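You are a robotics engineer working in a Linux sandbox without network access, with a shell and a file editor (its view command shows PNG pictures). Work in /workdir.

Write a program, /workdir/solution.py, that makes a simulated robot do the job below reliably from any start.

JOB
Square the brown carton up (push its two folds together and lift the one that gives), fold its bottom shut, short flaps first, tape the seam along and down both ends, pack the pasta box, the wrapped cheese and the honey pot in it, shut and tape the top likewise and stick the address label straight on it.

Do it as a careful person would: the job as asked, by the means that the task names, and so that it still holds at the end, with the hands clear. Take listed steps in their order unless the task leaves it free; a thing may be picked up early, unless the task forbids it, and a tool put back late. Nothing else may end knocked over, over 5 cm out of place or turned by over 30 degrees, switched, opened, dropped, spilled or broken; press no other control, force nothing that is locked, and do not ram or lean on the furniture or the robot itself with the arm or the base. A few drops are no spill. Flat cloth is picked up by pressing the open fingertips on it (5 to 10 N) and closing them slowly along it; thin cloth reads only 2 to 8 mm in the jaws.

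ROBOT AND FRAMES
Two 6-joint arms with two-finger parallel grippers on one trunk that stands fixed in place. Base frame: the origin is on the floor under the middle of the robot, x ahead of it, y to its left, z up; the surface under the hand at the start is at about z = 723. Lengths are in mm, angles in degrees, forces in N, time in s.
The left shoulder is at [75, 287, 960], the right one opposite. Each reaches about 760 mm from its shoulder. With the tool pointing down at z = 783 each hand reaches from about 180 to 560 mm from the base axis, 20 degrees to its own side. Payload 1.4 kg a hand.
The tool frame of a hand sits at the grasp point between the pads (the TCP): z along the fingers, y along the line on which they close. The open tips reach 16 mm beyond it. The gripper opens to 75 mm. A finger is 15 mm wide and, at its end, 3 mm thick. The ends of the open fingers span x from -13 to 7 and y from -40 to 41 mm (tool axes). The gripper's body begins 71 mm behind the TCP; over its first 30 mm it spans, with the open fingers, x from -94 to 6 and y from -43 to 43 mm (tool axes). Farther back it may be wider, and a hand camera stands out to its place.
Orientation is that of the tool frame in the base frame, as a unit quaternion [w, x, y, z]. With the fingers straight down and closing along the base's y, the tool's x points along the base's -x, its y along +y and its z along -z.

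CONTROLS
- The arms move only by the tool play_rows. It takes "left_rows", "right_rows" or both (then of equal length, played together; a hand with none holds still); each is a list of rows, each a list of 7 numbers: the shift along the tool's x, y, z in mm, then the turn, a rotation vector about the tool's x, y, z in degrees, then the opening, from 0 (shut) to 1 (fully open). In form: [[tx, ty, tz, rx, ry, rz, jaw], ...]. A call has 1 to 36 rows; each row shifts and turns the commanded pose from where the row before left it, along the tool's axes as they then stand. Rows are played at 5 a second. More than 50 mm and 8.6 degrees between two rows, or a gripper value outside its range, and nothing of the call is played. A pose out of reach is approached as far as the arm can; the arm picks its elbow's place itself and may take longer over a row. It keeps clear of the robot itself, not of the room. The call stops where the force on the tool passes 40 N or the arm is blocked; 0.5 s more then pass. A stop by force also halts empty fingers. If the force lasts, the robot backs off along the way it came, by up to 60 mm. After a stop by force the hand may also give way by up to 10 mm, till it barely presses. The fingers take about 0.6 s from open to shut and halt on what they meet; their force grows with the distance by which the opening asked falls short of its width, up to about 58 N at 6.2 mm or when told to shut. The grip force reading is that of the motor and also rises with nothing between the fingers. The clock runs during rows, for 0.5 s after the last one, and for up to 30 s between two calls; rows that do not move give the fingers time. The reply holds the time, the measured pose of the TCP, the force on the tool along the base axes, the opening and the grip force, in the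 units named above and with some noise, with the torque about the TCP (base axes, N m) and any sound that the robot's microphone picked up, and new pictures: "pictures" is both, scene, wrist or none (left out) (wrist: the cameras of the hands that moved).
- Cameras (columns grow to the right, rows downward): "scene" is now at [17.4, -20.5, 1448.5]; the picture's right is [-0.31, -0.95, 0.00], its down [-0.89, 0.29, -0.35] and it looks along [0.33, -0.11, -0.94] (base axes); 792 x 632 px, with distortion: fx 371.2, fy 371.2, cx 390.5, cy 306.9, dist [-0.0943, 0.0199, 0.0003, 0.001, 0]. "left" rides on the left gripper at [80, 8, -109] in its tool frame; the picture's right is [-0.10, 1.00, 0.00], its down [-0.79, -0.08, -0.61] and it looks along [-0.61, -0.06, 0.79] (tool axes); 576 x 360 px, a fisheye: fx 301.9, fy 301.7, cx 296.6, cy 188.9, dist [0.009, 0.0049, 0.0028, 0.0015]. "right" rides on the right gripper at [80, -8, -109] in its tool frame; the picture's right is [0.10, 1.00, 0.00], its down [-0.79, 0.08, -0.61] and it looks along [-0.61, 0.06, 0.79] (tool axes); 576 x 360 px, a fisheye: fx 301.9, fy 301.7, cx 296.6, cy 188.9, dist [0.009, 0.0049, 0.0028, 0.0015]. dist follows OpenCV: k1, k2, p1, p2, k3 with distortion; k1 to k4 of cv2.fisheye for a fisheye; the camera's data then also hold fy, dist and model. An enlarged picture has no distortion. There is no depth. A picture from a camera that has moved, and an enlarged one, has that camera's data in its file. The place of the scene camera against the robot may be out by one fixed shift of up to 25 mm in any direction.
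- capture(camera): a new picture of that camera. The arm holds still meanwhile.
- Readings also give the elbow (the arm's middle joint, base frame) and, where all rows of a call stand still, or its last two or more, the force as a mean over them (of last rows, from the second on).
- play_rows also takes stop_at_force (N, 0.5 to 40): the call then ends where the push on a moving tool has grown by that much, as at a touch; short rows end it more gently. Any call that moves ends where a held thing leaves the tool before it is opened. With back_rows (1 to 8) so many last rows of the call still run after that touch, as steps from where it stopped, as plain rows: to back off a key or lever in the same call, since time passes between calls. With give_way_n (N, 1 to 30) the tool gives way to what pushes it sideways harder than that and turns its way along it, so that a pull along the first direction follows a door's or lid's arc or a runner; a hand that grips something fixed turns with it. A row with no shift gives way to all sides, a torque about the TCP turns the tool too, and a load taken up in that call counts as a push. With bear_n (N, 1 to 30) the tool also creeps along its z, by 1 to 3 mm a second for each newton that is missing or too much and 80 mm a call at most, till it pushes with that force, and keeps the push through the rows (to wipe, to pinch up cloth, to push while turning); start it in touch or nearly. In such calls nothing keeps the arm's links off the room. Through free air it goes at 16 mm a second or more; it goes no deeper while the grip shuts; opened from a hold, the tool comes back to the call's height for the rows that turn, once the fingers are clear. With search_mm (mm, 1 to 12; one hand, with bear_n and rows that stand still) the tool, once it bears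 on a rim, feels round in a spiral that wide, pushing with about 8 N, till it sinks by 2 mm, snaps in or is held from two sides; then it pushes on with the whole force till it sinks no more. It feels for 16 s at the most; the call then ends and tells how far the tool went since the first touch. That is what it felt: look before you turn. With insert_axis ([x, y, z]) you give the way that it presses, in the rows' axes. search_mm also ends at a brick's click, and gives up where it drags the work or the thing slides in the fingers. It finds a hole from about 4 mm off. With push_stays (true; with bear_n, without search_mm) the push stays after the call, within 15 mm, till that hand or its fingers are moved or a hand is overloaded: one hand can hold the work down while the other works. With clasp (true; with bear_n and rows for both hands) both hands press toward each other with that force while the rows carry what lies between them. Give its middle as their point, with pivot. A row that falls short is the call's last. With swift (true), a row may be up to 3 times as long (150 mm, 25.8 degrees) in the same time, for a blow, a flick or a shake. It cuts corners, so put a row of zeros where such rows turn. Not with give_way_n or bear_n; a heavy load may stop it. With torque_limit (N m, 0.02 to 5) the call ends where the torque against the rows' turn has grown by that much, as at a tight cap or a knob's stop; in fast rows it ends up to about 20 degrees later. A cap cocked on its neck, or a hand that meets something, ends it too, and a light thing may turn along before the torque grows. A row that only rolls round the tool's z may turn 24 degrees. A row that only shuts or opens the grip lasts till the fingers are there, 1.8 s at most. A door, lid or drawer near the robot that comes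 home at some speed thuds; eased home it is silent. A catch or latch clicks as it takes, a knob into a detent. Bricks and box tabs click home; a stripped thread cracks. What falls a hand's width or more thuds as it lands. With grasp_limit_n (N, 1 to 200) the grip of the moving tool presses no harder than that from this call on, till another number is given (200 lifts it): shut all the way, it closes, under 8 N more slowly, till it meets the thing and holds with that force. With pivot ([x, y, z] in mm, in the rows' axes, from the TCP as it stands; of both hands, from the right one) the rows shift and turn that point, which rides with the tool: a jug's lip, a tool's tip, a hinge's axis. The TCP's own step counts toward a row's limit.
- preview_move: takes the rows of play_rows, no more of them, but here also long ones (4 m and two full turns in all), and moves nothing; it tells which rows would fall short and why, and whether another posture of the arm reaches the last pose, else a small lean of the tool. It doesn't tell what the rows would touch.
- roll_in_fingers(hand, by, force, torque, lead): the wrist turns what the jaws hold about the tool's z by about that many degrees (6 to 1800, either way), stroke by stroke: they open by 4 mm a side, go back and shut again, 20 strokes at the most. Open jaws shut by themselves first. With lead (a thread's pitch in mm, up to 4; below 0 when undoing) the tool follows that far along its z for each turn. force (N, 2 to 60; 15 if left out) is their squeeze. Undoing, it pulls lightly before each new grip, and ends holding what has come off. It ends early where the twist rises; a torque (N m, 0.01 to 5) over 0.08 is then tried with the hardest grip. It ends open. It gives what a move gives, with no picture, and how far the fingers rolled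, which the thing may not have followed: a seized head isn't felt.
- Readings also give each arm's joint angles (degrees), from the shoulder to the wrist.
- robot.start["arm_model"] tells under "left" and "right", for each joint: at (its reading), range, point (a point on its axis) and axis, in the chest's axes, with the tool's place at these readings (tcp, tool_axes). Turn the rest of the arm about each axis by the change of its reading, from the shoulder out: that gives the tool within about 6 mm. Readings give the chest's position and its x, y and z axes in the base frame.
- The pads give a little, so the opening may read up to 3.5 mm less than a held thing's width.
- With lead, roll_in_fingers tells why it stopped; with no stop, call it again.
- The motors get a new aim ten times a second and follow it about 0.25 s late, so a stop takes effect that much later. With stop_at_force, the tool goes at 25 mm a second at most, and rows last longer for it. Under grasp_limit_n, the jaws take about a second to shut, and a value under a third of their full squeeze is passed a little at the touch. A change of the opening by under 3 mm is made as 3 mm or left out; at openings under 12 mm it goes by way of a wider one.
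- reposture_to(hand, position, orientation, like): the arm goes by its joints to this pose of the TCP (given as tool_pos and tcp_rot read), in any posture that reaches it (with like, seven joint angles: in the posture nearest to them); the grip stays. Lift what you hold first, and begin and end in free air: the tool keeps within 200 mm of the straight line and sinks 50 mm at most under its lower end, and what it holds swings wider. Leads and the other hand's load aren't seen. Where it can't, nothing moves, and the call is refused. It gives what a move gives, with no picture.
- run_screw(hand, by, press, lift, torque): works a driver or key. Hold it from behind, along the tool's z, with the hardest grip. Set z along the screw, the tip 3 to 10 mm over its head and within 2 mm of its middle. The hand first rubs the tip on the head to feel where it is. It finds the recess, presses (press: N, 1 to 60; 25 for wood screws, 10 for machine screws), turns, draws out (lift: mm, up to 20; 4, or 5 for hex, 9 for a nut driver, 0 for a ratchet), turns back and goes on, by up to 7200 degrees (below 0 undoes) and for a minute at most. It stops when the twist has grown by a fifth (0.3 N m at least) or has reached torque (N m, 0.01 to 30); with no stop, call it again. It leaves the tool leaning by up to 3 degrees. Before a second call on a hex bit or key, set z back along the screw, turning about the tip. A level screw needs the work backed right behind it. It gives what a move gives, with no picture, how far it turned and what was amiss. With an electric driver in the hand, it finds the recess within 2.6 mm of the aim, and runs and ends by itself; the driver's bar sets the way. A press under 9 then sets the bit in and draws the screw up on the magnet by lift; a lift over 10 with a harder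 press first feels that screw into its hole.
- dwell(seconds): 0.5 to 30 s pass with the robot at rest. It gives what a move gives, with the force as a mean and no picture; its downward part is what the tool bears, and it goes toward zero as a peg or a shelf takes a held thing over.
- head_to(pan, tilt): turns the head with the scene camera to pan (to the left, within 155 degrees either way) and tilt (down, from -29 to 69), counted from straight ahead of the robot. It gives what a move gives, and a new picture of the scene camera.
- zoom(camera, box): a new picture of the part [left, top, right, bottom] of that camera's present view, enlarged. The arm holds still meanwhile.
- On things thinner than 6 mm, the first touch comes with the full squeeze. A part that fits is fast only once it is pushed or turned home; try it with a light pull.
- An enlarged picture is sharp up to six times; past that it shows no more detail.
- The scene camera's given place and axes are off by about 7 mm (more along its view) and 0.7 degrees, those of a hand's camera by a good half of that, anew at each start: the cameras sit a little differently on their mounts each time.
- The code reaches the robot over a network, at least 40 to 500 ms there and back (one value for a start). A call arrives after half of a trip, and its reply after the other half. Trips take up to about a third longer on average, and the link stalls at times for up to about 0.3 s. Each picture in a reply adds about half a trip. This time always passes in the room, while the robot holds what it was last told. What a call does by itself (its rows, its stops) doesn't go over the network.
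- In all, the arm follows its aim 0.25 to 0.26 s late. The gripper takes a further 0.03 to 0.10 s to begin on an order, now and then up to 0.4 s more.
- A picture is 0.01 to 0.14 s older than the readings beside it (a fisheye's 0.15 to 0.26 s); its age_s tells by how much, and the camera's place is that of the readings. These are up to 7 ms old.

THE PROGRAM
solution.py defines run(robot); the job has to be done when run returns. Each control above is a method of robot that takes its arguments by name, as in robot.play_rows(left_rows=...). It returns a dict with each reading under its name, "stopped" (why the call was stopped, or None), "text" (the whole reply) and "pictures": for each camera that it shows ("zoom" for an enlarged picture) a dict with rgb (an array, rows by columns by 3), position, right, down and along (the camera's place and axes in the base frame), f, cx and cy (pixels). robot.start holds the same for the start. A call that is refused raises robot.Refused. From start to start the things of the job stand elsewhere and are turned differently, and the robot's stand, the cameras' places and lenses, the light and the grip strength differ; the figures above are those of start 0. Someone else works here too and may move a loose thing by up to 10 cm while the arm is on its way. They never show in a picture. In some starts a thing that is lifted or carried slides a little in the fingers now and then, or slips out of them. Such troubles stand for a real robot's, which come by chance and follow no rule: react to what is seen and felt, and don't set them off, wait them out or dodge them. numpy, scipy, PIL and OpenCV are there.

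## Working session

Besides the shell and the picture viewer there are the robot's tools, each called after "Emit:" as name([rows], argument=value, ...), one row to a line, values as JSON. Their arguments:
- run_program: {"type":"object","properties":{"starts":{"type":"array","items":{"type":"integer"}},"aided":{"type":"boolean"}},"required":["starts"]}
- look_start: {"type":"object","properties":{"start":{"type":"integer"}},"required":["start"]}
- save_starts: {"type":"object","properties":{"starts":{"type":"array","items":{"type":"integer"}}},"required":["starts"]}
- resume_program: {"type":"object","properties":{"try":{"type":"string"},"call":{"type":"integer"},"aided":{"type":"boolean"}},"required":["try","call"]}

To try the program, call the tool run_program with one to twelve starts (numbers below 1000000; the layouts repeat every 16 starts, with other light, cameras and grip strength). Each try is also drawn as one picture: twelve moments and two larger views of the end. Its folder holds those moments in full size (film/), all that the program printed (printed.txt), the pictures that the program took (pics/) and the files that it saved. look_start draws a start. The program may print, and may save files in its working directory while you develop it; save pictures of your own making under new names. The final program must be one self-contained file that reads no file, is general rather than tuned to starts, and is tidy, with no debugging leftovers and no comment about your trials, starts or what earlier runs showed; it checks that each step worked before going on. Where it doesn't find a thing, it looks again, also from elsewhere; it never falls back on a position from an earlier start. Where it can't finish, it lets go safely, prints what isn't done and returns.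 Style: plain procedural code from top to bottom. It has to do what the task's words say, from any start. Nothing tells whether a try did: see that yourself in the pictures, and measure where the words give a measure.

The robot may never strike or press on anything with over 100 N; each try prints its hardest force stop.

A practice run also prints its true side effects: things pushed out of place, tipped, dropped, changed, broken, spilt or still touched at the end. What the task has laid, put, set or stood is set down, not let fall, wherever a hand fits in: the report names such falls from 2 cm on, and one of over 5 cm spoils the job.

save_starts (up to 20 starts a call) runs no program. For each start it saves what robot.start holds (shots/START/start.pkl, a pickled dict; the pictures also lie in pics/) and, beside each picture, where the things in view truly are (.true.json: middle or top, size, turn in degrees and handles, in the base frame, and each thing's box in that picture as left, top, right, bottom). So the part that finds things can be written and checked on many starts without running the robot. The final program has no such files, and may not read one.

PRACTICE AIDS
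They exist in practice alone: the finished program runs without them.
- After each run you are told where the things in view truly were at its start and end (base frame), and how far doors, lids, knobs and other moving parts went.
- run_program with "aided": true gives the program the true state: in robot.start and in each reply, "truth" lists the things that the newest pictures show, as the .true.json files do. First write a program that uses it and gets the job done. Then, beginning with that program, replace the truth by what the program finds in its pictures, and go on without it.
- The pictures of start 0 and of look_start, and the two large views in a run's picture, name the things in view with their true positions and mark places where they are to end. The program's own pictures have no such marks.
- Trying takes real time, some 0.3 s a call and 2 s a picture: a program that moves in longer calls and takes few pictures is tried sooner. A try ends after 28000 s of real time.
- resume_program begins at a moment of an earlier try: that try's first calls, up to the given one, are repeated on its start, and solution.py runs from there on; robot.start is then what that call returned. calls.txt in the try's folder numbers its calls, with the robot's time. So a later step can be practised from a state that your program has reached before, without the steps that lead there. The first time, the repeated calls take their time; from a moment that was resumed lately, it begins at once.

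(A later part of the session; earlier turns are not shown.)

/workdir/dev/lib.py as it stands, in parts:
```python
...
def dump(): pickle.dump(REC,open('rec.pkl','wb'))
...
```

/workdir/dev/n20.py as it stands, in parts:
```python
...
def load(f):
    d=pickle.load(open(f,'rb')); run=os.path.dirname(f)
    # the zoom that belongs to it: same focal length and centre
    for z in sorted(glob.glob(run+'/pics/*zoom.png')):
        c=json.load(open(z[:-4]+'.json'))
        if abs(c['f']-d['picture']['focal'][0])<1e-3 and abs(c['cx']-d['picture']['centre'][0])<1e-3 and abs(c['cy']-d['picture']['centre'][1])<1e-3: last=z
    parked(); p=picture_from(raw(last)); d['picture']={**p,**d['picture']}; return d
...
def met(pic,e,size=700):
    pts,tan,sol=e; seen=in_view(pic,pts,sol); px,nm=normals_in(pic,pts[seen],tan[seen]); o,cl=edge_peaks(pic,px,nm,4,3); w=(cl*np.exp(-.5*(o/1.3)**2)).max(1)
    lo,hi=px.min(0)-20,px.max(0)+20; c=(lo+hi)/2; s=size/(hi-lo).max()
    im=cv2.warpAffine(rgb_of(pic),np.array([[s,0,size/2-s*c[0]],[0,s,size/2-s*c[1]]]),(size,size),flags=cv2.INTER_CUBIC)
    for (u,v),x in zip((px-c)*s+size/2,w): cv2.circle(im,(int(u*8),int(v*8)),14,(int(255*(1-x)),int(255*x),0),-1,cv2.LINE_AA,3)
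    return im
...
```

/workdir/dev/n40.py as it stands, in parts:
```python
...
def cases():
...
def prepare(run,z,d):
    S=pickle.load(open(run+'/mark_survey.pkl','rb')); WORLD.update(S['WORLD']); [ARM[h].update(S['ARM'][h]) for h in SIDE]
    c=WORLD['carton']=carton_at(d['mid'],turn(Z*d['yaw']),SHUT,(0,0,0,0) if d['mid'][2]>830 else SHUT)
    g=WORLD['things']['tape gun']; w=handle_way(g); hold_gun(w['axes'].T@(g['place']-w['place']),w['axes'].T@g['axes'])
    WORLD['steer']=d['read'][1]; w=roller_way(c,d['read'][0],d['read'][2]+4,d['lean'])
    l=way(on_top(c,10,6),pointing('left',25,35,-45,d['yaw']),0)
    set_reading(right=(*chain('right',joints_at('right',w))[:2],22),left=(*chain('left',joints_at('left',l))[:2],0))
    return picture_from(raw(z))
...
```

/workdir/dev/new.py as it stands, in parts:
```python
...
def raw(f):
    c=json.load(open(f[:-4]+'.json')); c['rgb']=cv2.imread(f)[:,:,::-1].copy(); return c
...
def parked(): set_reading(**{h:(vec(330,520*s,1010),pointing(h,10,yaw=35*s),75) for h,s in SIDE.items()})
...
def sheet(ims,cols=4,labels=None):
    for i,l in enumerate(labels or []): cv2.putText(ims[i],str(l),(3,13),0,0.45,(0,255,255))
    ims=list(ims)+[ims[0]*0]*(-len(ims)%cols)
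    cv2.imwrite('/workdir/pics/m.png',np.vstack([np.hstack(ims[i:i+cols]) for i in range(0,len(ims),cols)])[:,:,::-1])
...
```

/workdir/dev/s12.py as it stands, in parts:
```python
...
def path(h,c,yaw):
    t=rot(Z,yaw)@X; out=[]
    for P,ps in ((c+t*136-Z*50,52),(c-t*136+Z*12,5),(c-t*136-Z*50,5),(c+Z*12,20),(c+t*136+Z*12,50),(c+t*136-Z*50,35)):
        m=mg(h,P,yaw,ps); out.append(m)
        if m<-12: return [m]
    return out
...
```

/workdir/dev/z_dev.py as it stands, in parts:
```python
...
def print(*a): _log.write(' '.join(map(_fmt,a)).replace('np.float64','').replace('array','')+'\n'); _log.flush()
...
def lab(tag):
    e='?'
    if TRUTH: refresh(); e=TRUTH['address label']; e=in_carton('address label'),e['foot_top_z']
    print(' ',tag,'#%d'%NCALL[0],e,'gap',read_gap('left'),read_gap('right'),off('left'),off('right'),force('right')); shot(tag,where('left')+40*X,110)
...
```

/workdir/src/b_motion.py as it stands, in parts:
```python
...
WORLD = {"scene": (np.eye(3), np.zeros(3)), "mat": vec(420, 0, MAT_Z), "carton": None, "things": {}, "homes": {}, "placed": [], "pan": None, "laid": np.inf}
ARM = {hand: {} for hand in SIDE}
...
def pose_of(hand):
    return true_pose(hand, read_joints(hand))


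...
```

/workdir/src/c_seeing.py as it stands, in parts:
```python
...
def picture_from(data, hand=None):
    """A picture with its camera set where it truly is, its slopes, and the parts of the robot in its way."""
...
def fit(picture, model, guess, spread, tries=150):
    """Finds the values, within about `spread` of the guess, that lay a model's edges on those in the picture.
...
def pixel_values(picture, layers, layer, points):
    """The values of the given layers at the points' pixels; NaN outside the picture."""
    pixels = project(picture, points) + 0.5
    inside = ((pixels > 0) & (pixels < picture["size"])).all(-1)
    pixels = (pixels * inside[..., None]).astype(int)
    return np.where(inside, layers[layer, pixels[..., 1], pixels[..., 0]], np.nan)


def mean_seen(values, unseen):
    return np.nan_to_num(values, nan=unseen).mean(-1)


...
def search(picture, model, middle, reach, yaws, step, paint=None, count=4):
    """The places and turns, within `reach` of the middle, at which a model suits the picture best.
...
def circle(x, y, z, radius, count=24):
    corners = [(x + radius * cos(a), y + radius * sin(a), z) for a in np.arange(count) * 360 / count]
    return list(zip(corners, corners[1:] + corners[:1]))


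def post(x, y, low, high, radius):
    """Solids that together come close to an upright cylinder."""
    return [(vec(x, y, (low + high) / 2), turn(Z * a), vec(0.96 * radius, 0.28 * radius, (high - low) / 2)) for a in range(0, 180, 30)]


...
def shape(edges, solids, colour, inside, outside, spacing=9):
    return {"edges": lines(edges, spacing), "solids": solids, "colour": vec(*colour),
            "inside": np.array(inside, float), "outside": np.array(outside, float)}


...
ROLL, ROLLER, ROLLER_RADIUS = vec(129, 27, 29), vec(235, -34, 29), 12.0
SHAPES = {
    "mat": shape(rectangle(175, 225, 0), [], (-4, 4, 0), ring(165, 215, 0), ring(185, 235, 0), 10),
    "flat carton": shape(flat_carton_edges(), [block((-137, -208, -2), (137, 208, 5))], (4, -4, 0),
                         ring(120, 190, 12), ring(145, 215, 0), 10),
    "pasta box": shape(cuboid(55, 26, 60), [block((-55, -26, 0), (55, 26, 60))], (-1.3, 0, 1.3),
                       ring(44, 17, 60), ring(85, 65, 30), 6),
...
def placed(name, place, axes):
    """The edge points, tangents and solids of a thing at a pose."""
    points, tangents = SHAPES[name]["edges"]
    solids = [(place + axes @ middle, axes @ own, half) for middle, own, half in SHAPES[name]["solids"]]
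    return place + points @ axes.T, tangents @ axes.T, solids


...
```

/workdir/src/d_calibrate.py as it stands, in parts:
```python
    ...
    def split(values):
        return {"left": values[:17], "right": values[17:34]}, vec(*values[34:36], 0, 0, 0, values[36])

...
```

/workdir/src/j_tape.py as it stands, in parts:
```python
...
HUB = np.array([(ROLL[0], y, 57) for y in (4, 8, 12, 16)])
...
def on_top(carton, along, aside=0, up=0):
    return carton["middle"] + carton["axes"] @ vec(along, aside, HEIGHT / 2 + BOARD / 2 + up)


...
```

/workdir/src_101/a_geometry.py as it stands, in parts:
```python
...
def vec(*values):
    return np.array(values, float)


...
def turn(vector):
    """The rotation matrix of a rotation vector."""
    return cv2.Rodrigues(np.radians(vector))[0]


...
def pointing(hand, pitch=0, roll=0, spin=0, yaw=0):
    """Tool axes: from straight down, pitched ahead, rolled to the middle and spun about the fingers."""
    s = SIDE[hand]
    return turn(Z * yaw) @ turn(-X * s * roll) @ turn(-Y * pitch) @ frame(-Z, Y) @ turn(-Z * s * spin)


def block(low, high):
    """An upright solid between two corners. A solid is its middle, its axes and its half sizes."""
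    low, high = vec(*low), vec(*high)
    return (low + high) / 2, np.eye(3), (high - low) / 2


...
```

View /workdir/pics/m.png

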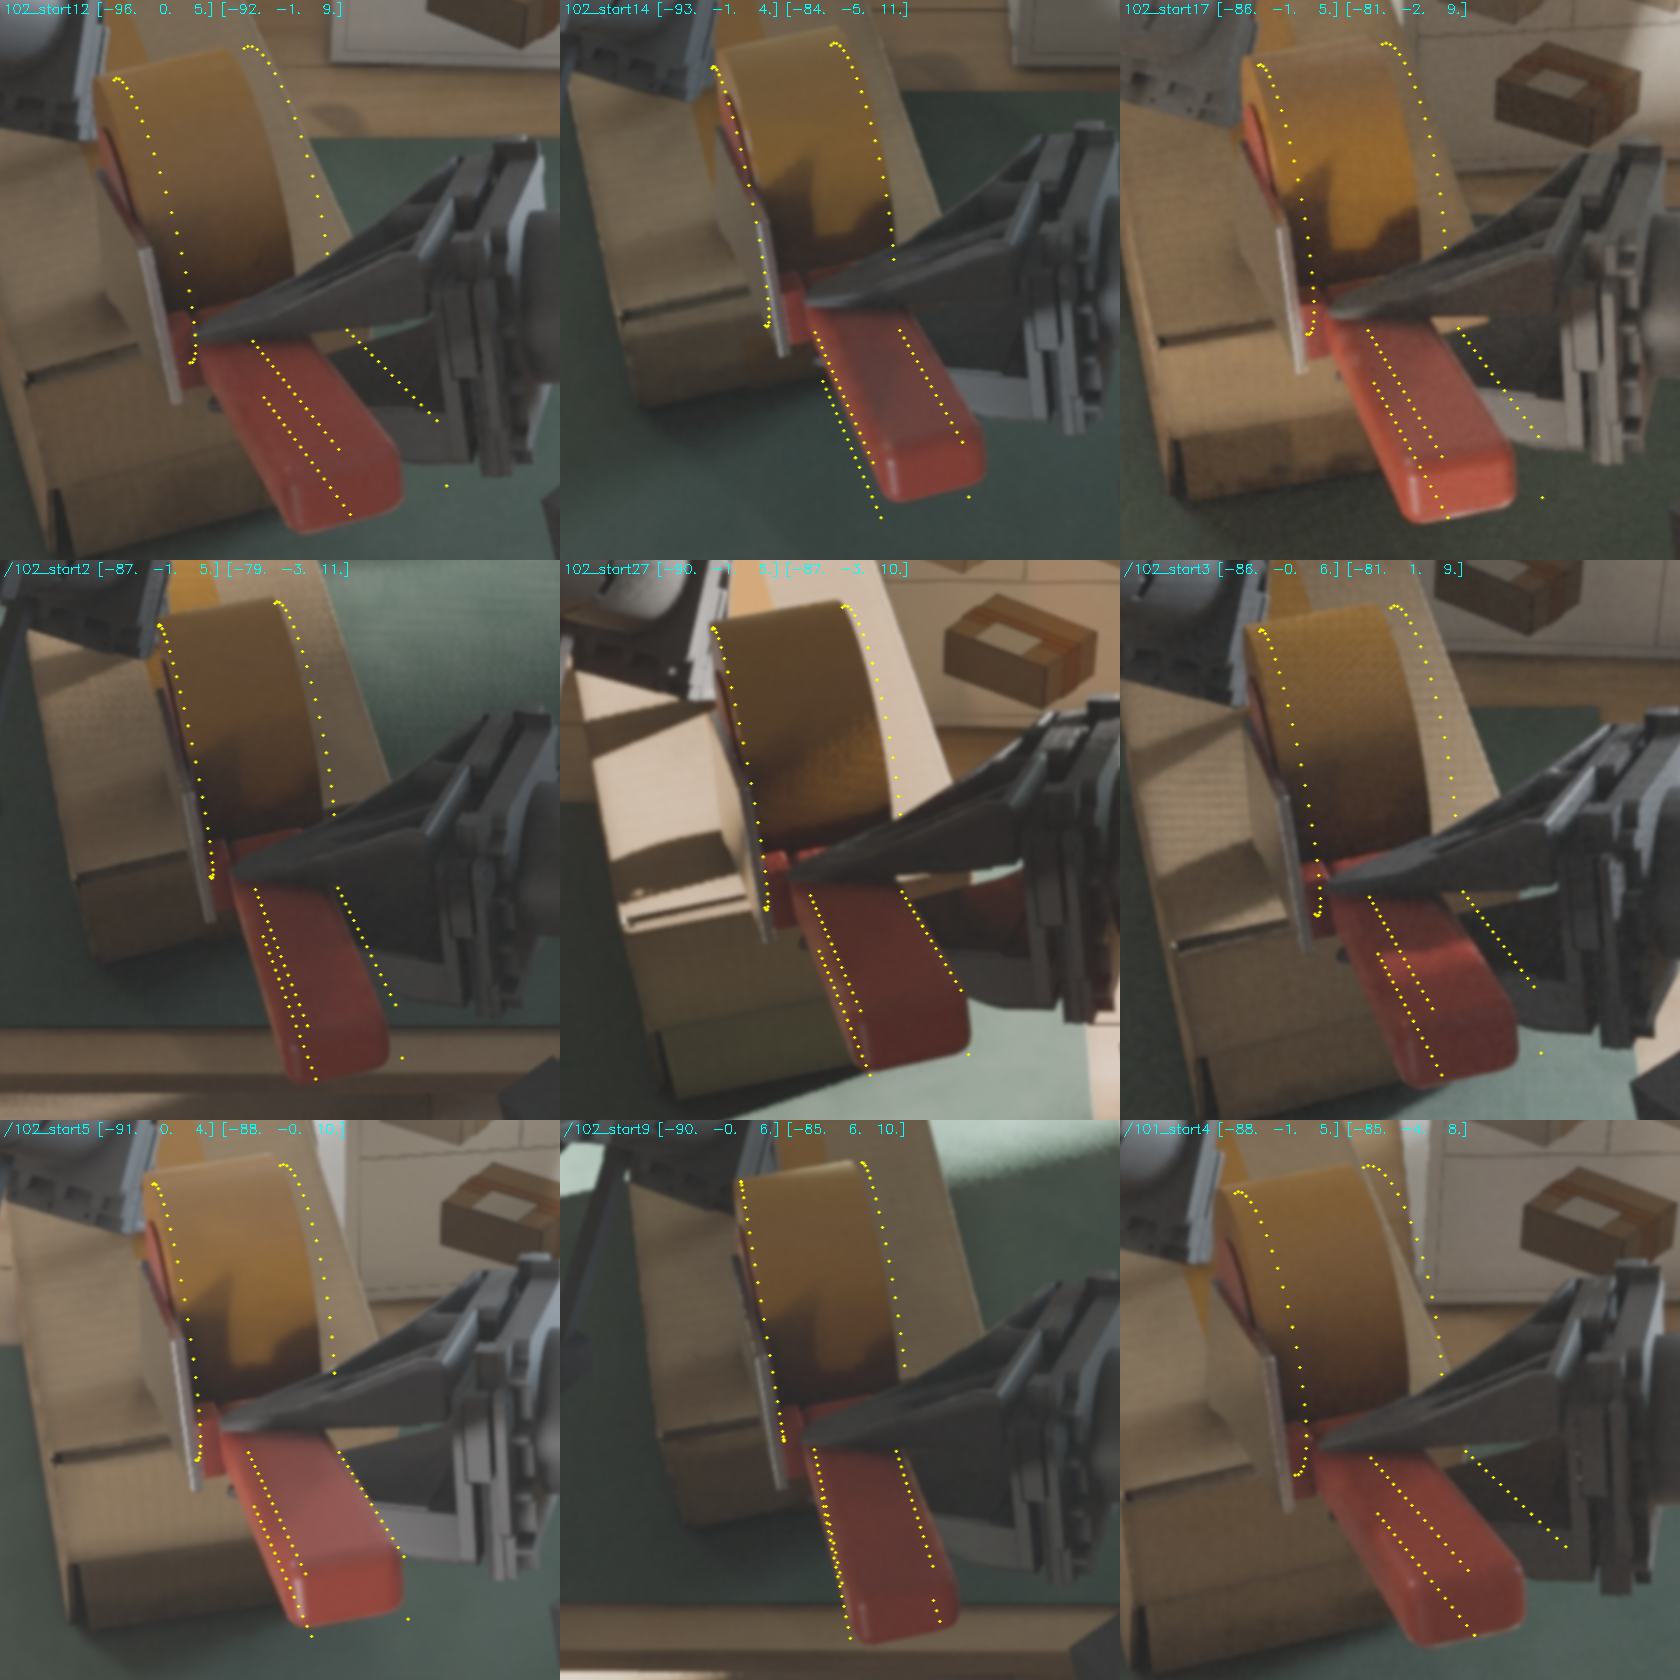

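```bash
cd /workdir && cat > dev/n41.py <<'E'
exec(open('/workdir/dev/n40.py').read().split("if __name__")[0])
exec(open('/workdir/dev/n20.py').read().split("\n",1)[1].split("if __name__")[0])
z0,z1,r=[float(a) for a in sys.argv[1:4]]
SHAPES['held gun']=shape(circle(*ROLL[:2],z1,r)+circle(*ROLL[:2],z0,r)+[((-56,y,z),(40,y,z)) for y in(-8,8) for z in(16,42)],
   [block((-58,-8,16),(65,8,42))]+post(*ROLL[:2],z0,z1,r),(0,0,0),[],[],5)
ims=[];lab=[];errs=[]
for run,z,d in list(cases()):
    pic=prepare(run,z,d); p,R=pose_of('right'); o,own=ARM['right']['load']['pose']; c=WORLD['carton']
    def pose(v):
        T=turn(own@vec(v[4],0,0))@turn(Y*v[3]); return p+R@(T@o+v[:3]),R@T@own
    r_=fit(pic,lambda v:placed('held gun',*pose(v)),np.zeros(5),vec(7,5,7,4,5),300); P,A=pose(r_['values'])
    ro=(P+A@ROLLER-on_top(c,0))@c['axes']
    t=re.search(r'\| \[(.*?)\] \S+ \[(.*?)\] yaw (\S+)',[l for l in open(run+'/log.txt').read().split(d['line'])[1].split('\n') if 'track' in l][0])
    errs.append(ro[1]-d['true'][1])
    print(run[-11:],r_['values'],'%.2f'%r_['share'],r_['count'],'roller',ro,'true',d['true'],'read',d['read'],t[1],t[2])
    if len(ims)<9 and len(errs)%3==1: ims.append(met(pic,placed('held gun',P,A),500))
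print(np.mean(errs),np.std(errs)); sheet(ims,3)
E
python3 dev/n41.py 5 55 54
```

```text
102_start12 [ 1.7 -0.9 11.  -3.1 -2.8] 0.48 154 roller [-93.2  -1.9   6.8] true [-92.  -1.   9.] read [-96.   0.   5.] 524.  44. 855. 522.  46. 854.
102_start13 [ 6.1  4.1  4.  -0.6 -0.7] 0.59 154 roller [-90.3   2.   13.3] true [-86.  -0.   8.] read [-90.  -2.   4.] 521.  34. 855. 516.  34. 854.
102_start14 [-7.7  8.7  8.  -1.7 -0.6] 0.50 149 roller [-80.4  -4.1  10.2] true [-87.  -5.  10.] read [-94.  -1.   5.] 523.  39. 855. 524.  42. 854.
102_start14 [-1.9  5.5 -6.   0.2 -4. ] 0.59 154 roller [-90.8  -8.9  13.5] true [-84.  -5.  11.] read [-93.  -1.   4.] 509.  47. 776. 510.  52. 776.
102_start15 [ 2.7  6.1  7.6 -2.4 -5.1] 0.47 156 roller [-91.9  -3.3  14.3] true [-93.   0.   9.] read [-97.  -0.   5.] 522.  47. 855. 517.  48. 854.
102_start15 [ 0.5  2.2  2.9 -0.4  3. ] 0.47 153 roller [-89.    2.    8.1] true [-86.  -3.  10.] read [-91.  -1.   3.] 512.  57. 776. 506.  58. 776.
102_start17 [ 1.7  3.   5.4 -1.6 -4. ] 0.54 155 roller [-83.   -3.3  11.4] true [-81.  -2.   9.] read [-86.  -1.   5.] 523.  -5. 855. 514.  -8. 854.
102_start17 [-5.6  3.7  1.2  1.3 -2.2] 0.56 154 roller [-84.4  -0.7   6.9] true [-83.   1.  10.] read [-91.  -2.   3.] 511.  -4. 776. 504.  -6. 776.
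/102_start2 [-4.3  0.4  9.8 -0.9 -1.5] 0.57 154 roller [-78.7   0.5   2.5] true [-80.  -2.   9.] read [-86.  -2.   3.] 520.  35. 855. 518.  32. 854.
/102_start2 [ 8.4 -0.7  4.5 -2.5  1.6] 0.59 157 roller [-91.9  -0.3  11.2] true [-79.  -3.  11.] read [-87.  -1.   5.] 511.  53. 776. 510.  50. 776.
102_start23 [-14.2   2.6  11.    0.1  -0.5] 0.57 144 roller [-75.9   1.3  -1.1] true [-82.   0.   9.] read [-92.  -1.   3.] 520.  45. 855. 522.  42. 854.
102_start23 [-6.   5.7 -2.9 -0.2 -4. ] 0.55 152 roller [-89.5  -9.7  10.7] true [-87.  -6.  11.] read [-96.  -1.   4.] 511.  60. 776. 514.  58. 776.
102_start27 [ 6.3  1.5  2.4 -2.2 -0.7] 0.57 154 roller [-92.8  -3.6  12.9] true [-87.  -3.  10.] read [-90.  -1.   5.] 515.  40. 855. 516.  44. 854.
102_start27 [-4.1  1.7  9.3 -0.7 -2.1] 0.52 153 roller [-85.2   1.6   3.9] true [-88.  -2.   9.] read [-93.  -1.   3.] 525.  40. 855. 516.  42. 854.
102_start27 [-7.9  5.4 12.4 -0.7 -1.9] 0.51 155 roller [-78.2   3.4   4.1] true [-89.   1.   8.] read [-92.   0.   3.] 516.  37. 855. 516.  42. 854.
/102_start3 [-8.9 -1.3 10.5 -0.4 -1.7] 0.57 147 roller [-76.1   2.1   1.7] true [-81.   1.   9.] read [-86.  -0.   6.] 521.  43. 855. 521.  46. 854.
/102_start3 [-18.1  -2.7   4.    0.3  -0.7] 0.58 145 roller [-75.   -5.1  -3.4] true [-84.  -1.   9.] read [-88.  -0.   5.] 513.  53. 776. 512.  57. 776.
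/102_start5 [-5.1  1.9 -3.2  1.5 -5.4] 0.54 150 roller [-83.6  -4.3  12.9] true [-73.   3.   9.] read [-87.  -1.   9.] 520.  34. 855. 518.  38. 854.
/102_start5 [ 5.   3.5  3.6 -1.6 -1.1] 0.60 154 roller [-91.1  -0.5  12.6] true [-88.  -0.  10.] read [-91.   0.   4.] 520.  33. 855. 518.  38. 854.
/102_start5 [ 3.3  3.9  0.6 -1.4 -0.9] 0.55 156 roller [-96.9  -3.1  12.8] true [-92.   0.  10.] read [-97.  -0.   4.] 519.  49. 776. 516.  55. 776.
/102_start9 [ 5.9  2.3  7.8 -2.4  0.5] 0.58 155 roller [-95.    2.   10.7] true [-89.  -3.  10.] read [-95.   0.   4.] 522.  50. 855. 527.  53. 854.
/102_start9 [ 7.7  1.4 -0.5  0.6  0.4] 0.63 155 roller [-94.8   5.6  15.1] true [-85.   6.  10.] read [-90.  -0.   6.] 510.  52. 776. 514.  56. 776.
101_start10 [-3.1  4.2 -6.4 -0.9 -1.9] 0.52 149 roller [-86.  -12.2  11.9] true [-84.  -7.  10.] read [-88.  -1.   4.] 518.  58. 854. 514.  55. 854.
101_start10 [ 0.4  0.1 -3.6 -0.8  0.8] 0.60 115 roller [-92.8  -5.3   9.3] true [-86.  -4.   9.] read [-91.  -0.   4.] 513.  53. 776. 510.  52. 776.
/101_start4 [ 5.5  0.6 13.1 -3.8  0.1] 0.50 152 roller [-86.7   0.4   8.8] true [-85.  -4.   8.] read [-88.  -1.   5.] 522.  -5. 854. 512.  -6. 854.
/101_start4 [-1.1 -1.7  4.3 -3.3 -2.4] 0.57 138 roller [-88.4 -11.3   5.6] true [-86.  -3.   9.] read [-90.  -2.   4.] 511.  -1. 776. 500.  -2. 776.
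/101_start6 [-0.4  8.1  3.  -0.7 -5.7] 0.43 154 roller [-84.5  -4.1  13.1] true [-85.   2.   8.] read [-91.  -1.   3.] 524.  49. 854. 520.  53. 854.
/101_start7 [ 7.   1.5  3.9 -1.5 -1. ] 0.51 153 roller [-95.5   0.3  11.8] true [-88.  -0.   8.] read [-93.  -1.   4.] 522.  53. 854. 526.  50. 854.
/101_start8 [-2.9  0.7 10.4 -1.7 -3.3] 0.44 155 roller [-90.1  -0.2   6.7] true [-96.  -1.   9.] read [-97.  -0.   6.] 521.  44. 854. 510.  49. 854.
/101_start8 [-4.  -4.   3.  -0.6 -1.7] 0.49 155 roller [-83.2  -4.5   3.1] true [-83.  -2.   9.] read [-85.  -2.   5.] 510.  50. 776. 502.  55. 776.
-0.7446989341464737 3.466649733798122
```

View /workdir/pics/m.png

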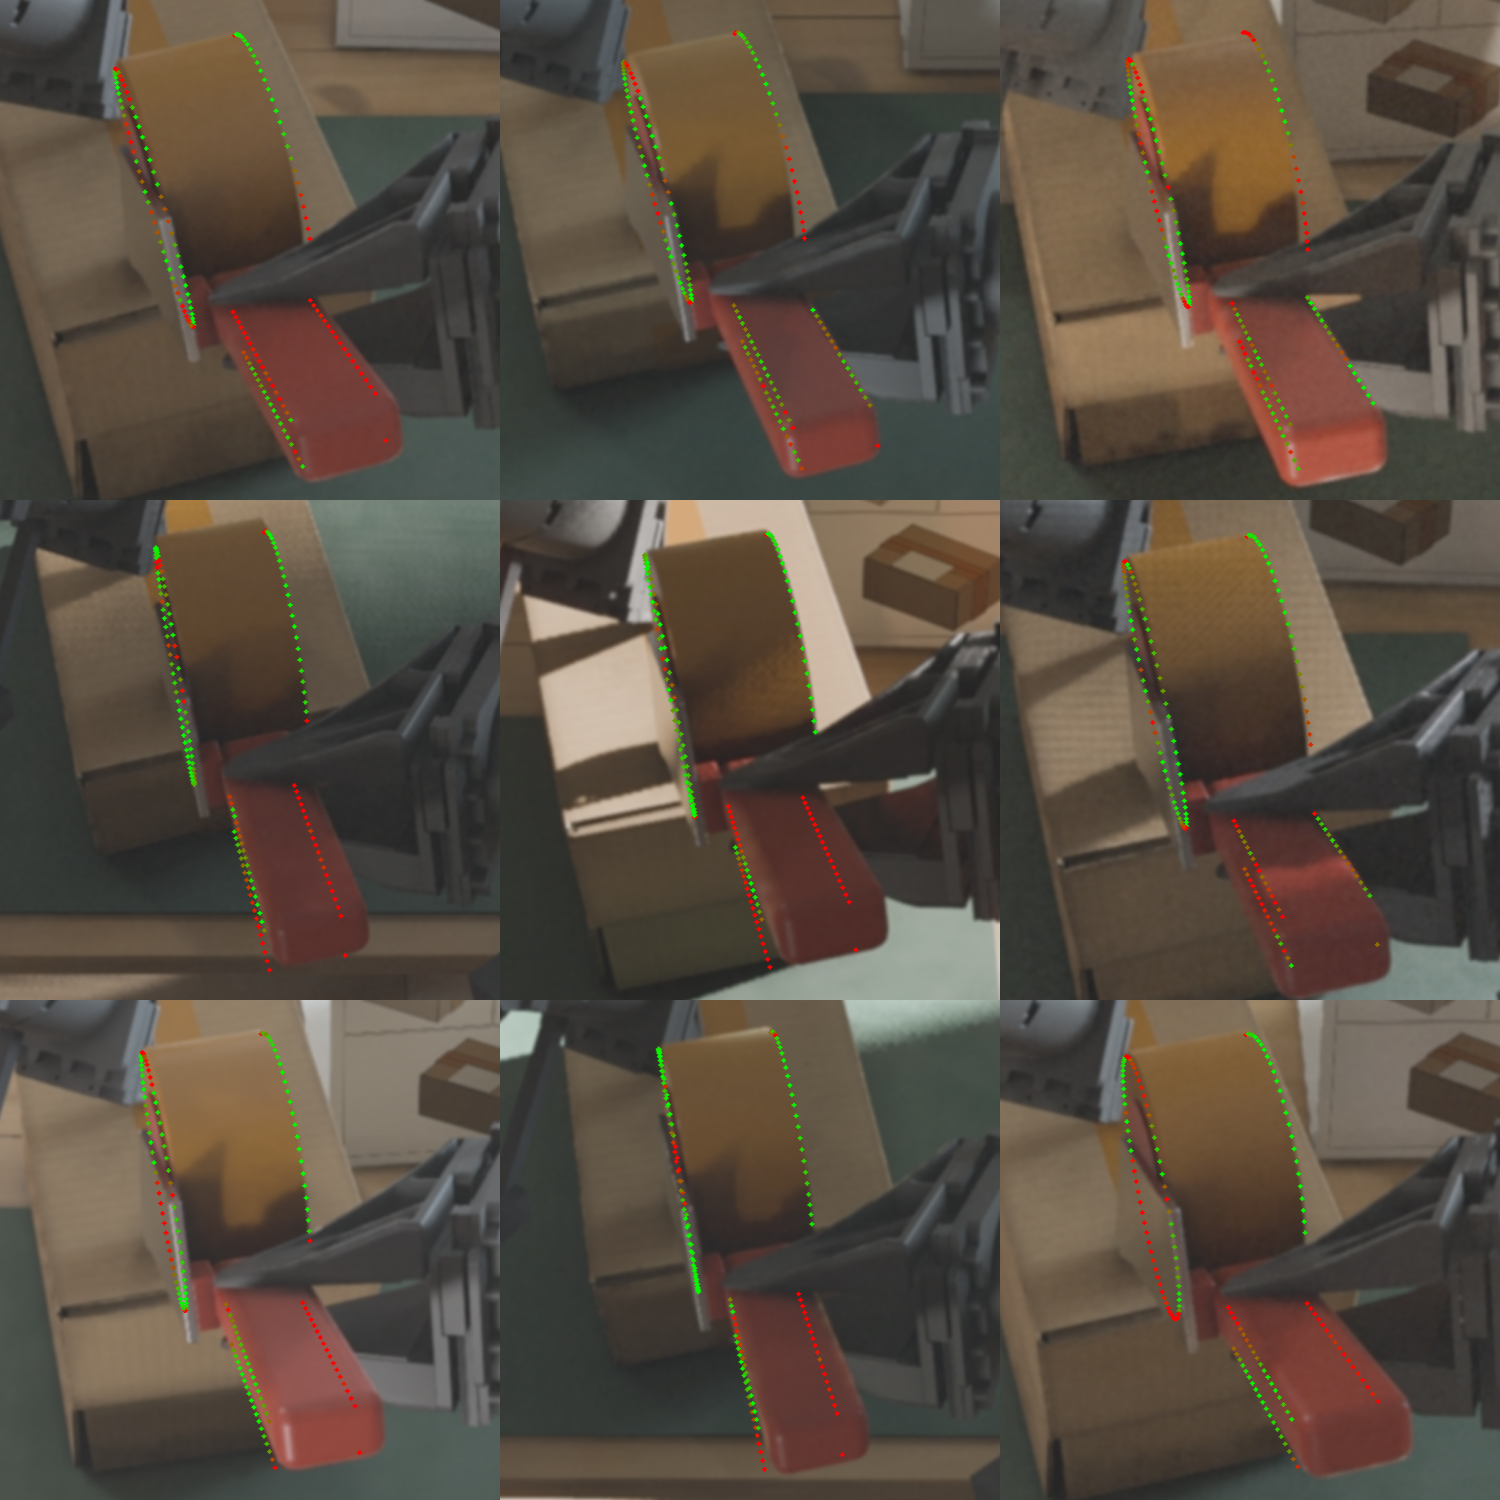

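```bash
cd /workdir && cat > dev/n42.py <<'E'
exec(open('/workdir/dev/new.py').read())
def cases():
    for run in sorted(glob.glob('/workdir/runs/102_*'))+sorted(glob.glob('/workdir/runs/101_*'))+sorted(glob.glob('/workdir/runs/09[89]_*')):
        fs=sorted(glob.glob(run+'/s*_inhand.jpg'),key=lambda f:int(os.path.basename(f)[1:].split('_')[0]))
        if not fs: continue
        ps=sorted([f for f in glob.glob(run+'/pics/*.png') if not os.path.basename(f).startswith('000')],key=lambda f:int(os.path.basename(f).split('_')[0]))
        pc=[int(l.split()[0]) for l in open(run+'/calls.txt') if re.search('zoom|capture|head_to',l)]
        if len(ps)!=len(pc): print('skip',run,len(ps),len(pc)); continue
        idx=dict(zip(pc,ps)); L=[l for l in open(run+'/log.txt') if l.startswith('  inhand')]
        for f,l in zip(fs,L):
            v=[float(x) for x in re.findall(r'-?\d+\.?\d*',l)]
            if len(v)<9: continue
            p=idx.get(int(os.path.basename(f)[1:].split('_')[0]))
            if p and 'right' in p: yield run[14:],p,v
if __name__=='__main__':
    C=list(cases()); pickle.dump(C,open('/workdir/dev/hubs.pkl','wb')); print(len(C))
    ims=[];lab=[]
    for run,p,v in C[::5][:60]:
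        im=cv2.imread(p)[150:330,240:340,::-1]; ims.append(cv2.resize((255*(im/255)**0.7).astype(np.uint8),(150,270))); lab.append('%.1f %.2f'%(v[0],v[1]))
    sheet(ims,12,lab)
E
python3 dev/n42.py
```

```text
skip /workdir/runs/098_start9 181 230
skip /workdir/runs/099_start5 101 172
164
```

View /workdir/pics/m.png

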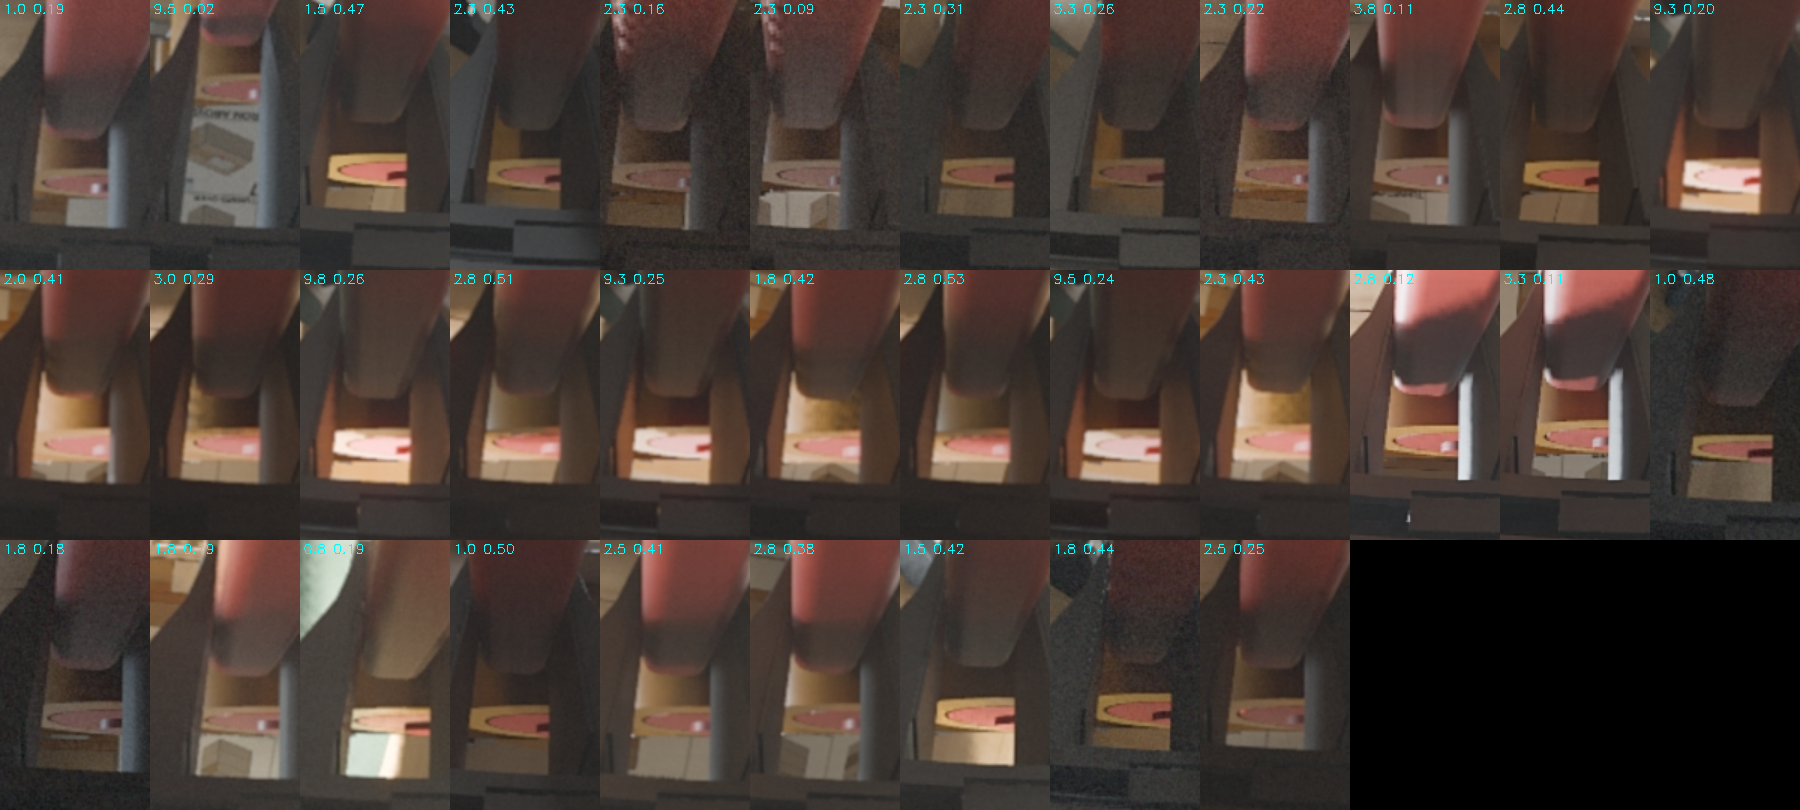

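```bash
cd /workdir && cat > dev/n43.py <<'E'
exec(open('/workdir/dev/new.py').read())
C=pickle.load(open('/workdir/dev/hubs.pkl','rb')); parked(); D=[]
tilts=np.arange(-14,46,0.25)
for run,p,v in C:
    d=raw(p); pic=picture_from(d)
    # put the camera at its nominal mount in a tool frame at the origin
    pic['eye']=vec(80,-8,-109); pic['axes']=Rotation.from_matrix(np.column_stack([vec(.1,1,0),vec(-.79,.08,-.61),vec(-.61,.06,.79)])).as_matrix()
    R=pointing('right',30); origin,own=R.T@-vec(40,0,26),R.T
    pts=np.array([(origin+HUB@own.T)@turn(Y*t).T for t in tilts])
    L=np.array([mean_seen(pixel_values(pic,pic['light'][None,:,:,k],0,pts),0) for k in range(3)]).T
    D.append((run,v,L))
pickle.dump(D,open('/workdir/dev/prof.pkl','wb'))
E
python3 dev/n43.py; cat > dev/n44.py <<'E'
import pickle,numpy as np,sys
D=pickle.load(open('/workdir/dev/prof.pkl','rb')); tilts=np.arange(-14,46,0.25)
def sm(x,n): k=np.hanning(n); return np.convolve(x,k/k.sum(),'same')
def score(L,a,w,b,n):
    red=sm(L@[1,-2,1],n); br=sm(L.mean(1),n)
    s=red-np.maximum(np.roll(red,a),np.roll(red,-a))
    s=s+w*np.clip(br-np.roll(br,-b),-1,0.6)
    s[:20]=s[-30:]=-1; return s
for a,w,b,n in [(a,w,b,n) for a in(10,12,14) for w in(0,0.15,0.3) for b in(22,) for n in(9,13)]:
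    out=[];ref=None
    for run,v,L in D:
        s=score(L,a,w,b,n); k=s.argmax(); s2=s.copy(); s2[max(k-12,0):k+12]=-1
        true=np.degrees(np.arctan2(v[8],-v[6]))-30
        out.append((tilts[k]-true,s[k],s2.max(),true))
    o=np.array(out); ok=o[:,3]<10; e=o[ok,0]-np.median(o[ok,0])
    print(a,w,b,n,'bad',(abs(e)>3).sum(),'std %.2f'%e[abs(e)<3].std(),'least peak %.2f'%o[:,1].min(),'most second %.2f'%o[:,2].max(),'least margin %.2f'%(o[:,1]-o[:,2]).min(),(o[~ok,0]+o[~ok,3]).round(),o[~ok,1].round(2))
E
python3 dev/n44.py
```

```text
10 0 22 9 bad 20 std 1.26 least peak 0.01 most second 0.14 least margin 0.00 [30. 33. 32.] [0.15 0.48 0.5 ]
10 0 22 13 bad 16 std 1.20 least peak 0.01 most second 0.13 least margin 0.00 [30. 33. 32.] [0.15 0.45 0.48]
10 0.15 22 9 bad 3 std 1.22 least peak 0.07 most second 0.17 least margin 0.00 [30. 33. 32.] [0.23 0.57 0.59]
10 0.15 22 13 bad 2 std 1.18 least peak 0.07 most second 0.16 least margin 0.01 [30. 33. 32.] [0.23 0.54 0.56]
10 0.3 22 9 bad 3 std 1.20 least peak 0.13 most second 0.20 least margin 0.04 [30. 33. 32.] [0.31 0.66 0.68]
10 0.3 22 13 bad 2 std 1.21 least peak 0.13 most second 0.19 least margin 0.05 [30. 33. 32.] [0.31 0.63 0.65]
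12 0 22 9 bad 10 std 1.16 least peak 0.02 most second 0.16 least margin 0.00 [30. 33. 32.] [0.24 0.59 0.62]
12 0 22 13 bad 5 std 1.14 least peak 0.02 most second 0.15 least margin 0.00 [30. 33. 32.] [0.24 0.57 0.59]
12 0.15 22 9 bad 2 std 1.16 least peak 0.07 most second 0.19 least margin 0.02 [30. 33. 32.] [0.31 0.68 0.71]
12 0.15 22 13 bad 2 std 1.14 least peak 0.07 most second 0.18 least margin 0.04 [30. 33. 32.] [0.31 0.65 0.67]
12 0.3 22 9 bad 2 std 1.16 least peak 0.13 most second 0.22 least margin 0.05 [30. 33. 32.] [0.39 0.77 0.79]
12 0.3 22 13 bad 2 std 1.16 least peak 0.13 most second 0.21 least margin 0.07 [30. 33. 32.] [0.38 0.74 0.76]
14 0 22 9 bad 2 std 1.11 least peak 0.04 most second 0.19 least margin 0.00 [30. 33. 32.] [0.32 0.65 0.68]
14 0 22 13 bad 2 std 1.12 least peak 0.04 most second 0.19 least margin 0.02 [30. 33. 32.] [0.32 0.62 0.65]
14 0.15 22 9 bad 2 std 1.11 least peak 0.09 most second 0.22 least margin 0.04 [30. 33. 32.] [0.4  0.73 0.76]
14 0.15 22 13 bad 2 std 1.12 least peak 0.08 most second 0.21 least margin 0.05 [30. 33. 32.] [0.39 0.71 0.73]
14 0.3 22 9 bad 2 std 1.13 least peak 0.14 most second 0.25 least margin 0.04 [30. 33. 32.] [0.47 0.82 0.84]
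14 0.3 22 13 bad 2 std 1.14 least peak 0.14 most second 0.24 least margin 0.04 [30. 33. 32.] [0.46 0.79 0.82]
```

```bash
cd /workdir && cat > dev/n45.py <<'E'
exec(open('/workdir/dev/n44.py').read().split('for a,w,b,n')[0])
for run,v,L in D:
    s=score(L,13,0.3,22,13); k=s.argmax(); s2=s.copy(); s2[max(k-12,0):k+12]=-1
    true=np.degrees(np.arctan2(v[8],-v[6]))-30
    if abs(tilts[k]-true-1.5)>2.5 or s[k]<0.25 or s[k]-s2.max()<0.12: print(run,'old',v[0],'new',tilts[k],'true %.1f'%true,v[3:6],'%.2f second %.2f at %.0f'%(s[k],s2.max(),tilts[s2.argmax()]))
E
python3 dev/n45.py
```

```text
102_start12 old 9.5 new 30.25 true 11.7 [50.3, -0.4, -6.7] 0.42 second 0.09 at 4
102_start12 old 7.3 new 32.75 true 13.7 [45.5, -0.3, -6.2] 0.77 second 0.04 at 22
102_start12 old -9.0 new 31.75 true 12.4 [44.3, -0.9, -4.6] 0.79 second 0.04 at 38
102_start13 old 2.5 new 5.5 true -0.3 [32.6, 0.3, -22.1] 0.31 second 0.04 at 22
102_start13 old 2.3 new 5.75 true 0.3 [34.3, 1.4, -22.4] 0.30 second 0.07 at 22
102_start13 old 1.5 new 4.75 true -0.2 [35.7, -4.2, -20.5] 0.45 second 0.04 at 13
102_start13 old 1.3 new 4.5 true -0.4 [35.7, 0.6, -25.2] 0.40 second 0.03 at 14
102_start14 old 2.8 new 3.75 true -0.3 [34.3, -2.0, -17.1] 0.63 second 0.02 at 11
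102_start14 old 2.3 new 3.75 true -0.4 [30.9, 3.0, -20.7] 0.56 second 0.03 at 11
102_start14 old 2.0 new 4.0 true -0.5 [32.7, -5.3, -16.1] 0.62 second 0.04 at 21
102_start14 old 1.8 new 4.0 true -0.3 [30.7, 3.3, -20.3] 0.57 second 0.03 at 12
102_start15 old 2.3 new 3.5 true -0.2 [34.8, 0.9, -24.7] 0.17 second 0.05 at 21
102_start15 old 2.5 new 4.0 true 0.1 [36.6, 0.4, -25.5] 0.17 second 0.04 at 17
102_start15 old 2.0 new 4.0 true -0.1 [34.5, -0.0, -23.9] 0.15 second 0.05 at 20
102_start15 old 2.3 new 4.25 true 0.4 [37.4, 0.2, -25.7] 0.13 second 0.08 at 7
102_start15 old 2.5 new 3.5 true -0.2 [37.4, -4.4, -20.6] 0.18 second 0.05 at -8
102_start15 old 2.0 new 2.75 true -0.7 [37.2, 1.1, -23.1] 0.20 second 0.04 at 20
102_start17 old 2.5 new 4.5 true 0.3 [40.2, 0.8, -27.3] 0.25 second 0.07 at 8
102_start17 old 2.3 new 4.0 true -0.4 [34.0, -4.4, -20.2] 0.45 second 0.05 at 20
102_start17 old 2.5 new 3.75 true -0.6 [39.7, -1.5, -24.1] 0.34 second 0.05 at 12
102_start17 old 2.3 new 4.25 true -0.0 [40.1, 0.9, -27.0] 0.24 second 0.06 at 7
102_start17 old 2.3 new 4.25 true 0.8 [41.7, -1.1, -26.4] 0.24 second 0.07 at 10
102_start17 old 3.3 new 4.0 true -0.2 [34.1, -5.2, -20.1] 0.39 second 0.03 at 19
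102_start17 old 3.3 new 4.25 true 0.1 [39.0, -1.1, -25.0] 0.42 second 0.06 at 19
102_start23 old 3.3 new 4.75 true -0.5 [28.3, -3.3, -20.7] 0.21 second 0.07 at 21
102_start23 old 3.8 new 5.0 true 0.0 [29.0, -3.3, -18.6] 0.21 second 0.08 at 21
102_start23 old 3.3 new 3.5 true -1.0 [28.1, 4.1, -18.5] 0.34 second 0.03 at 20
102_start23 old 3.3 new 3.5 true -0.7 [28.2, 4.7, -22.0] 0.42 second 0.05 at 21
102_start23 old 2.8 new 3.75 true -0.1 [26.7, -1.5, -20.2] 0.24 second 0.09 at 20
102_start23 old 3.0 new 3.75 true -0.1 [28.0, -2.8, -18.6] 0.24 second 0.08 at 19
102_start27 old 1.8 new 4.25 true -0.5 [31.5, 3.2, -20.9] 0.32 second 0.18 at 20
102_start27 old 1.8 new 3.75 true -0.7 [34.2, -0.5, -16.8] 0.48 second 0.05 at 12
102_start27 old 2.8 new 4.0 true -0.2 [29.5, 2.1, -21.2] 0.41 second 0.10 at 20
102_start27 old 2.0 new 4.0 true -0.1 [31.9, 2.9, -22.5] 0.32 second 0.20 at 20
102_start27 old 2.8 new 4.25 true 0.1 [31.0, 1.9, -21.7] 0.40 second 0.09 at 20
102_start27 old 2.0 new 4.25 true 0.1 [33.1, 2.2, -22.3] 0.34 second 0.10 at 20
102_start27 old 3.0 new 4.25 true 0.1 [29.5, 2.6, -21.0] 0.38 second 0.08 at 20
102_start27 old 2.3 new 4.25 true 0.0 [31.5, 2.8, -21.8] 0.35 second 0.16 at 20
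102_start27 old 2.5 new 4.0 true -0.0 [30.1, 1.5, -21.4] 0.40 second 0.10 at 20
102_start27 old 2.8 new 4.5 true 0.0 [30.5, 1.9, -21.0] 0.41 second 0.10 at 21
102_start27 old 2.8 new 4.5 true -0.1 [30.0, 2.0, -20.4] 0.41 second 0.10 at 21
102_start27 old 2.8 new 4.75 true 0.2 [29.6, 0.3, -20.2] 0.43 second 0.11 at 21
102_start27 old 2.5 new 4.5 true 0.2 [29.2, -0.4, -20.8] 0.43 second 0.11 at 21
102_start27 old 2.8 new 4.5 true -0.0 [29.7, 0.1, -20.8] 0.41 second 0.10 at 20
102_start27 old 2.3 new 4.0 true -0.3 [31.9, 0.3, -21.0] 0.36 second 0.04 at 14
102_start27 old 2.8 new 4.0 true -0.3 [28.4, 0.4, -19.9] 0.42 second 0.11 at 20
102_start27 old 2.5 new 3.75 true -0.5 [28.3, 0.1, -19.6] 0.44 second 0.11 at 20
102_start27 old 3.0 new 5.0 true -0.2 [30.5, 0.2, -20.1] 0.42 second 0.09 at 22
102_start27 old 2.5 new 4.5 true 0.1 [31.6, -0.1, -20.5] 0.37 second 0.05 at 22
102_start27 old 10.8 new 4.25 true -0.6 [35.5, 2.5, -20.4] 0.31 second 0.13 at 13
102_start27 old 3.0 new 5.25 true -0.2 [30.1, -0.0, -19.2] 0.42 second 0.11 at 22
102_start27 old 2.3 new 4.75 true -0.3 [31.8, 0.4, -19.1] 0.34 second 0.05 at 16
102_start27 old 9.8 new 4.75 true 0.2 [34.0, 2.0, -20.7] 0.31 second 0.14 at 13
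102_start27 old 3.0 new 4.25 true -0.1 [29.5, 2.2, -20.7] 0.40 second 0.08 at 20
102_start3 old 2.8 new 4.5 true -0.0 [30.9, 5.9, -22.5] 0.49 second 0.20 at 21
102_start3 old 2.8 new 4.75 true 0.0 [33.7, 4.4, -22.2] 0.46 second 0.17 at 21
102_start3 old 3.3 new 6.0 true 0.1 [32.2, 5.3, -22.0] 0.44 second 0.20 at 22
102_start3 old 3.3 new 6.0 true 0.6 [35.2, 4.3, -22.2] 0.43 second 0.17 at 22
102_start3 old 2.8 new 6.0 true 0.4 [40.2, -4.5, -18.3] 0.68 second 0.02 at 27
102_start3 old 1.5 new 5.25 true -0.7 [35.3, 0.8, -19.4] 0.53 second 0.07 at 22
101_start10 old 1.8 new 1.75 true -0.4 [33.2, -2.4, -22.6] 0.21 second 0.04 at 10
101_start10 old 2.0 new 1.75 true 0.1 [35.2, -1.8, -22.5] 0.21 second 0.09 at -8
101_start10 old 1.5 new 2.25 true 0.0 [33.7, -1.3, -22.7] 0.23 second 0.06 at 19
101_start10 old 1.5 new 2.25 true 0.7 [35.5, -1.7, -22.6] 0.22 second 0.10 at -7
101_start6 old 2.8 new 3.5 true -0.2 [31.0, 1.0, -22.4] 0.28 second 0.18 at 20
101_start6 old 2.8 new 4.25 true 0.2 [32.9, 1.3, -22.8] 0.26 second 0.15 at 20
101_start6 old 1.5 new 3.5 true -0.8 [35.6, -0.4, -15.4] 0.47 second 0.06 at -4
101_start7 old 3.0 new 5.5 true -0.1 [28.1, -0.7, -19.4] 0.34 second 0.17 at 23
101_start7 old 3.3 new 5.75 true 0.6 [30.0, -3.4, -19.0] 0.27 second 0.13 at 22
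101_start7 old 2.5 new 5.75 true -0.6 [30.4, 5.1, -21.2] 0.57 second 0.02 at 13
101_start7 old 1.8 new 5.0 true -0.6 [27.3, 6.0, -22.6] 0.60 second 0.08 at 13
101_start8 old 2.3 new 4.0 true -0.1 [39.8, 7.7, -27.3] 0.32 second 0.05 at 20
101_start8 old 2.5 new 4.0 true -0.4 [40.3, 6.1, -27.0] 0.29 second 0.04 at 20
```

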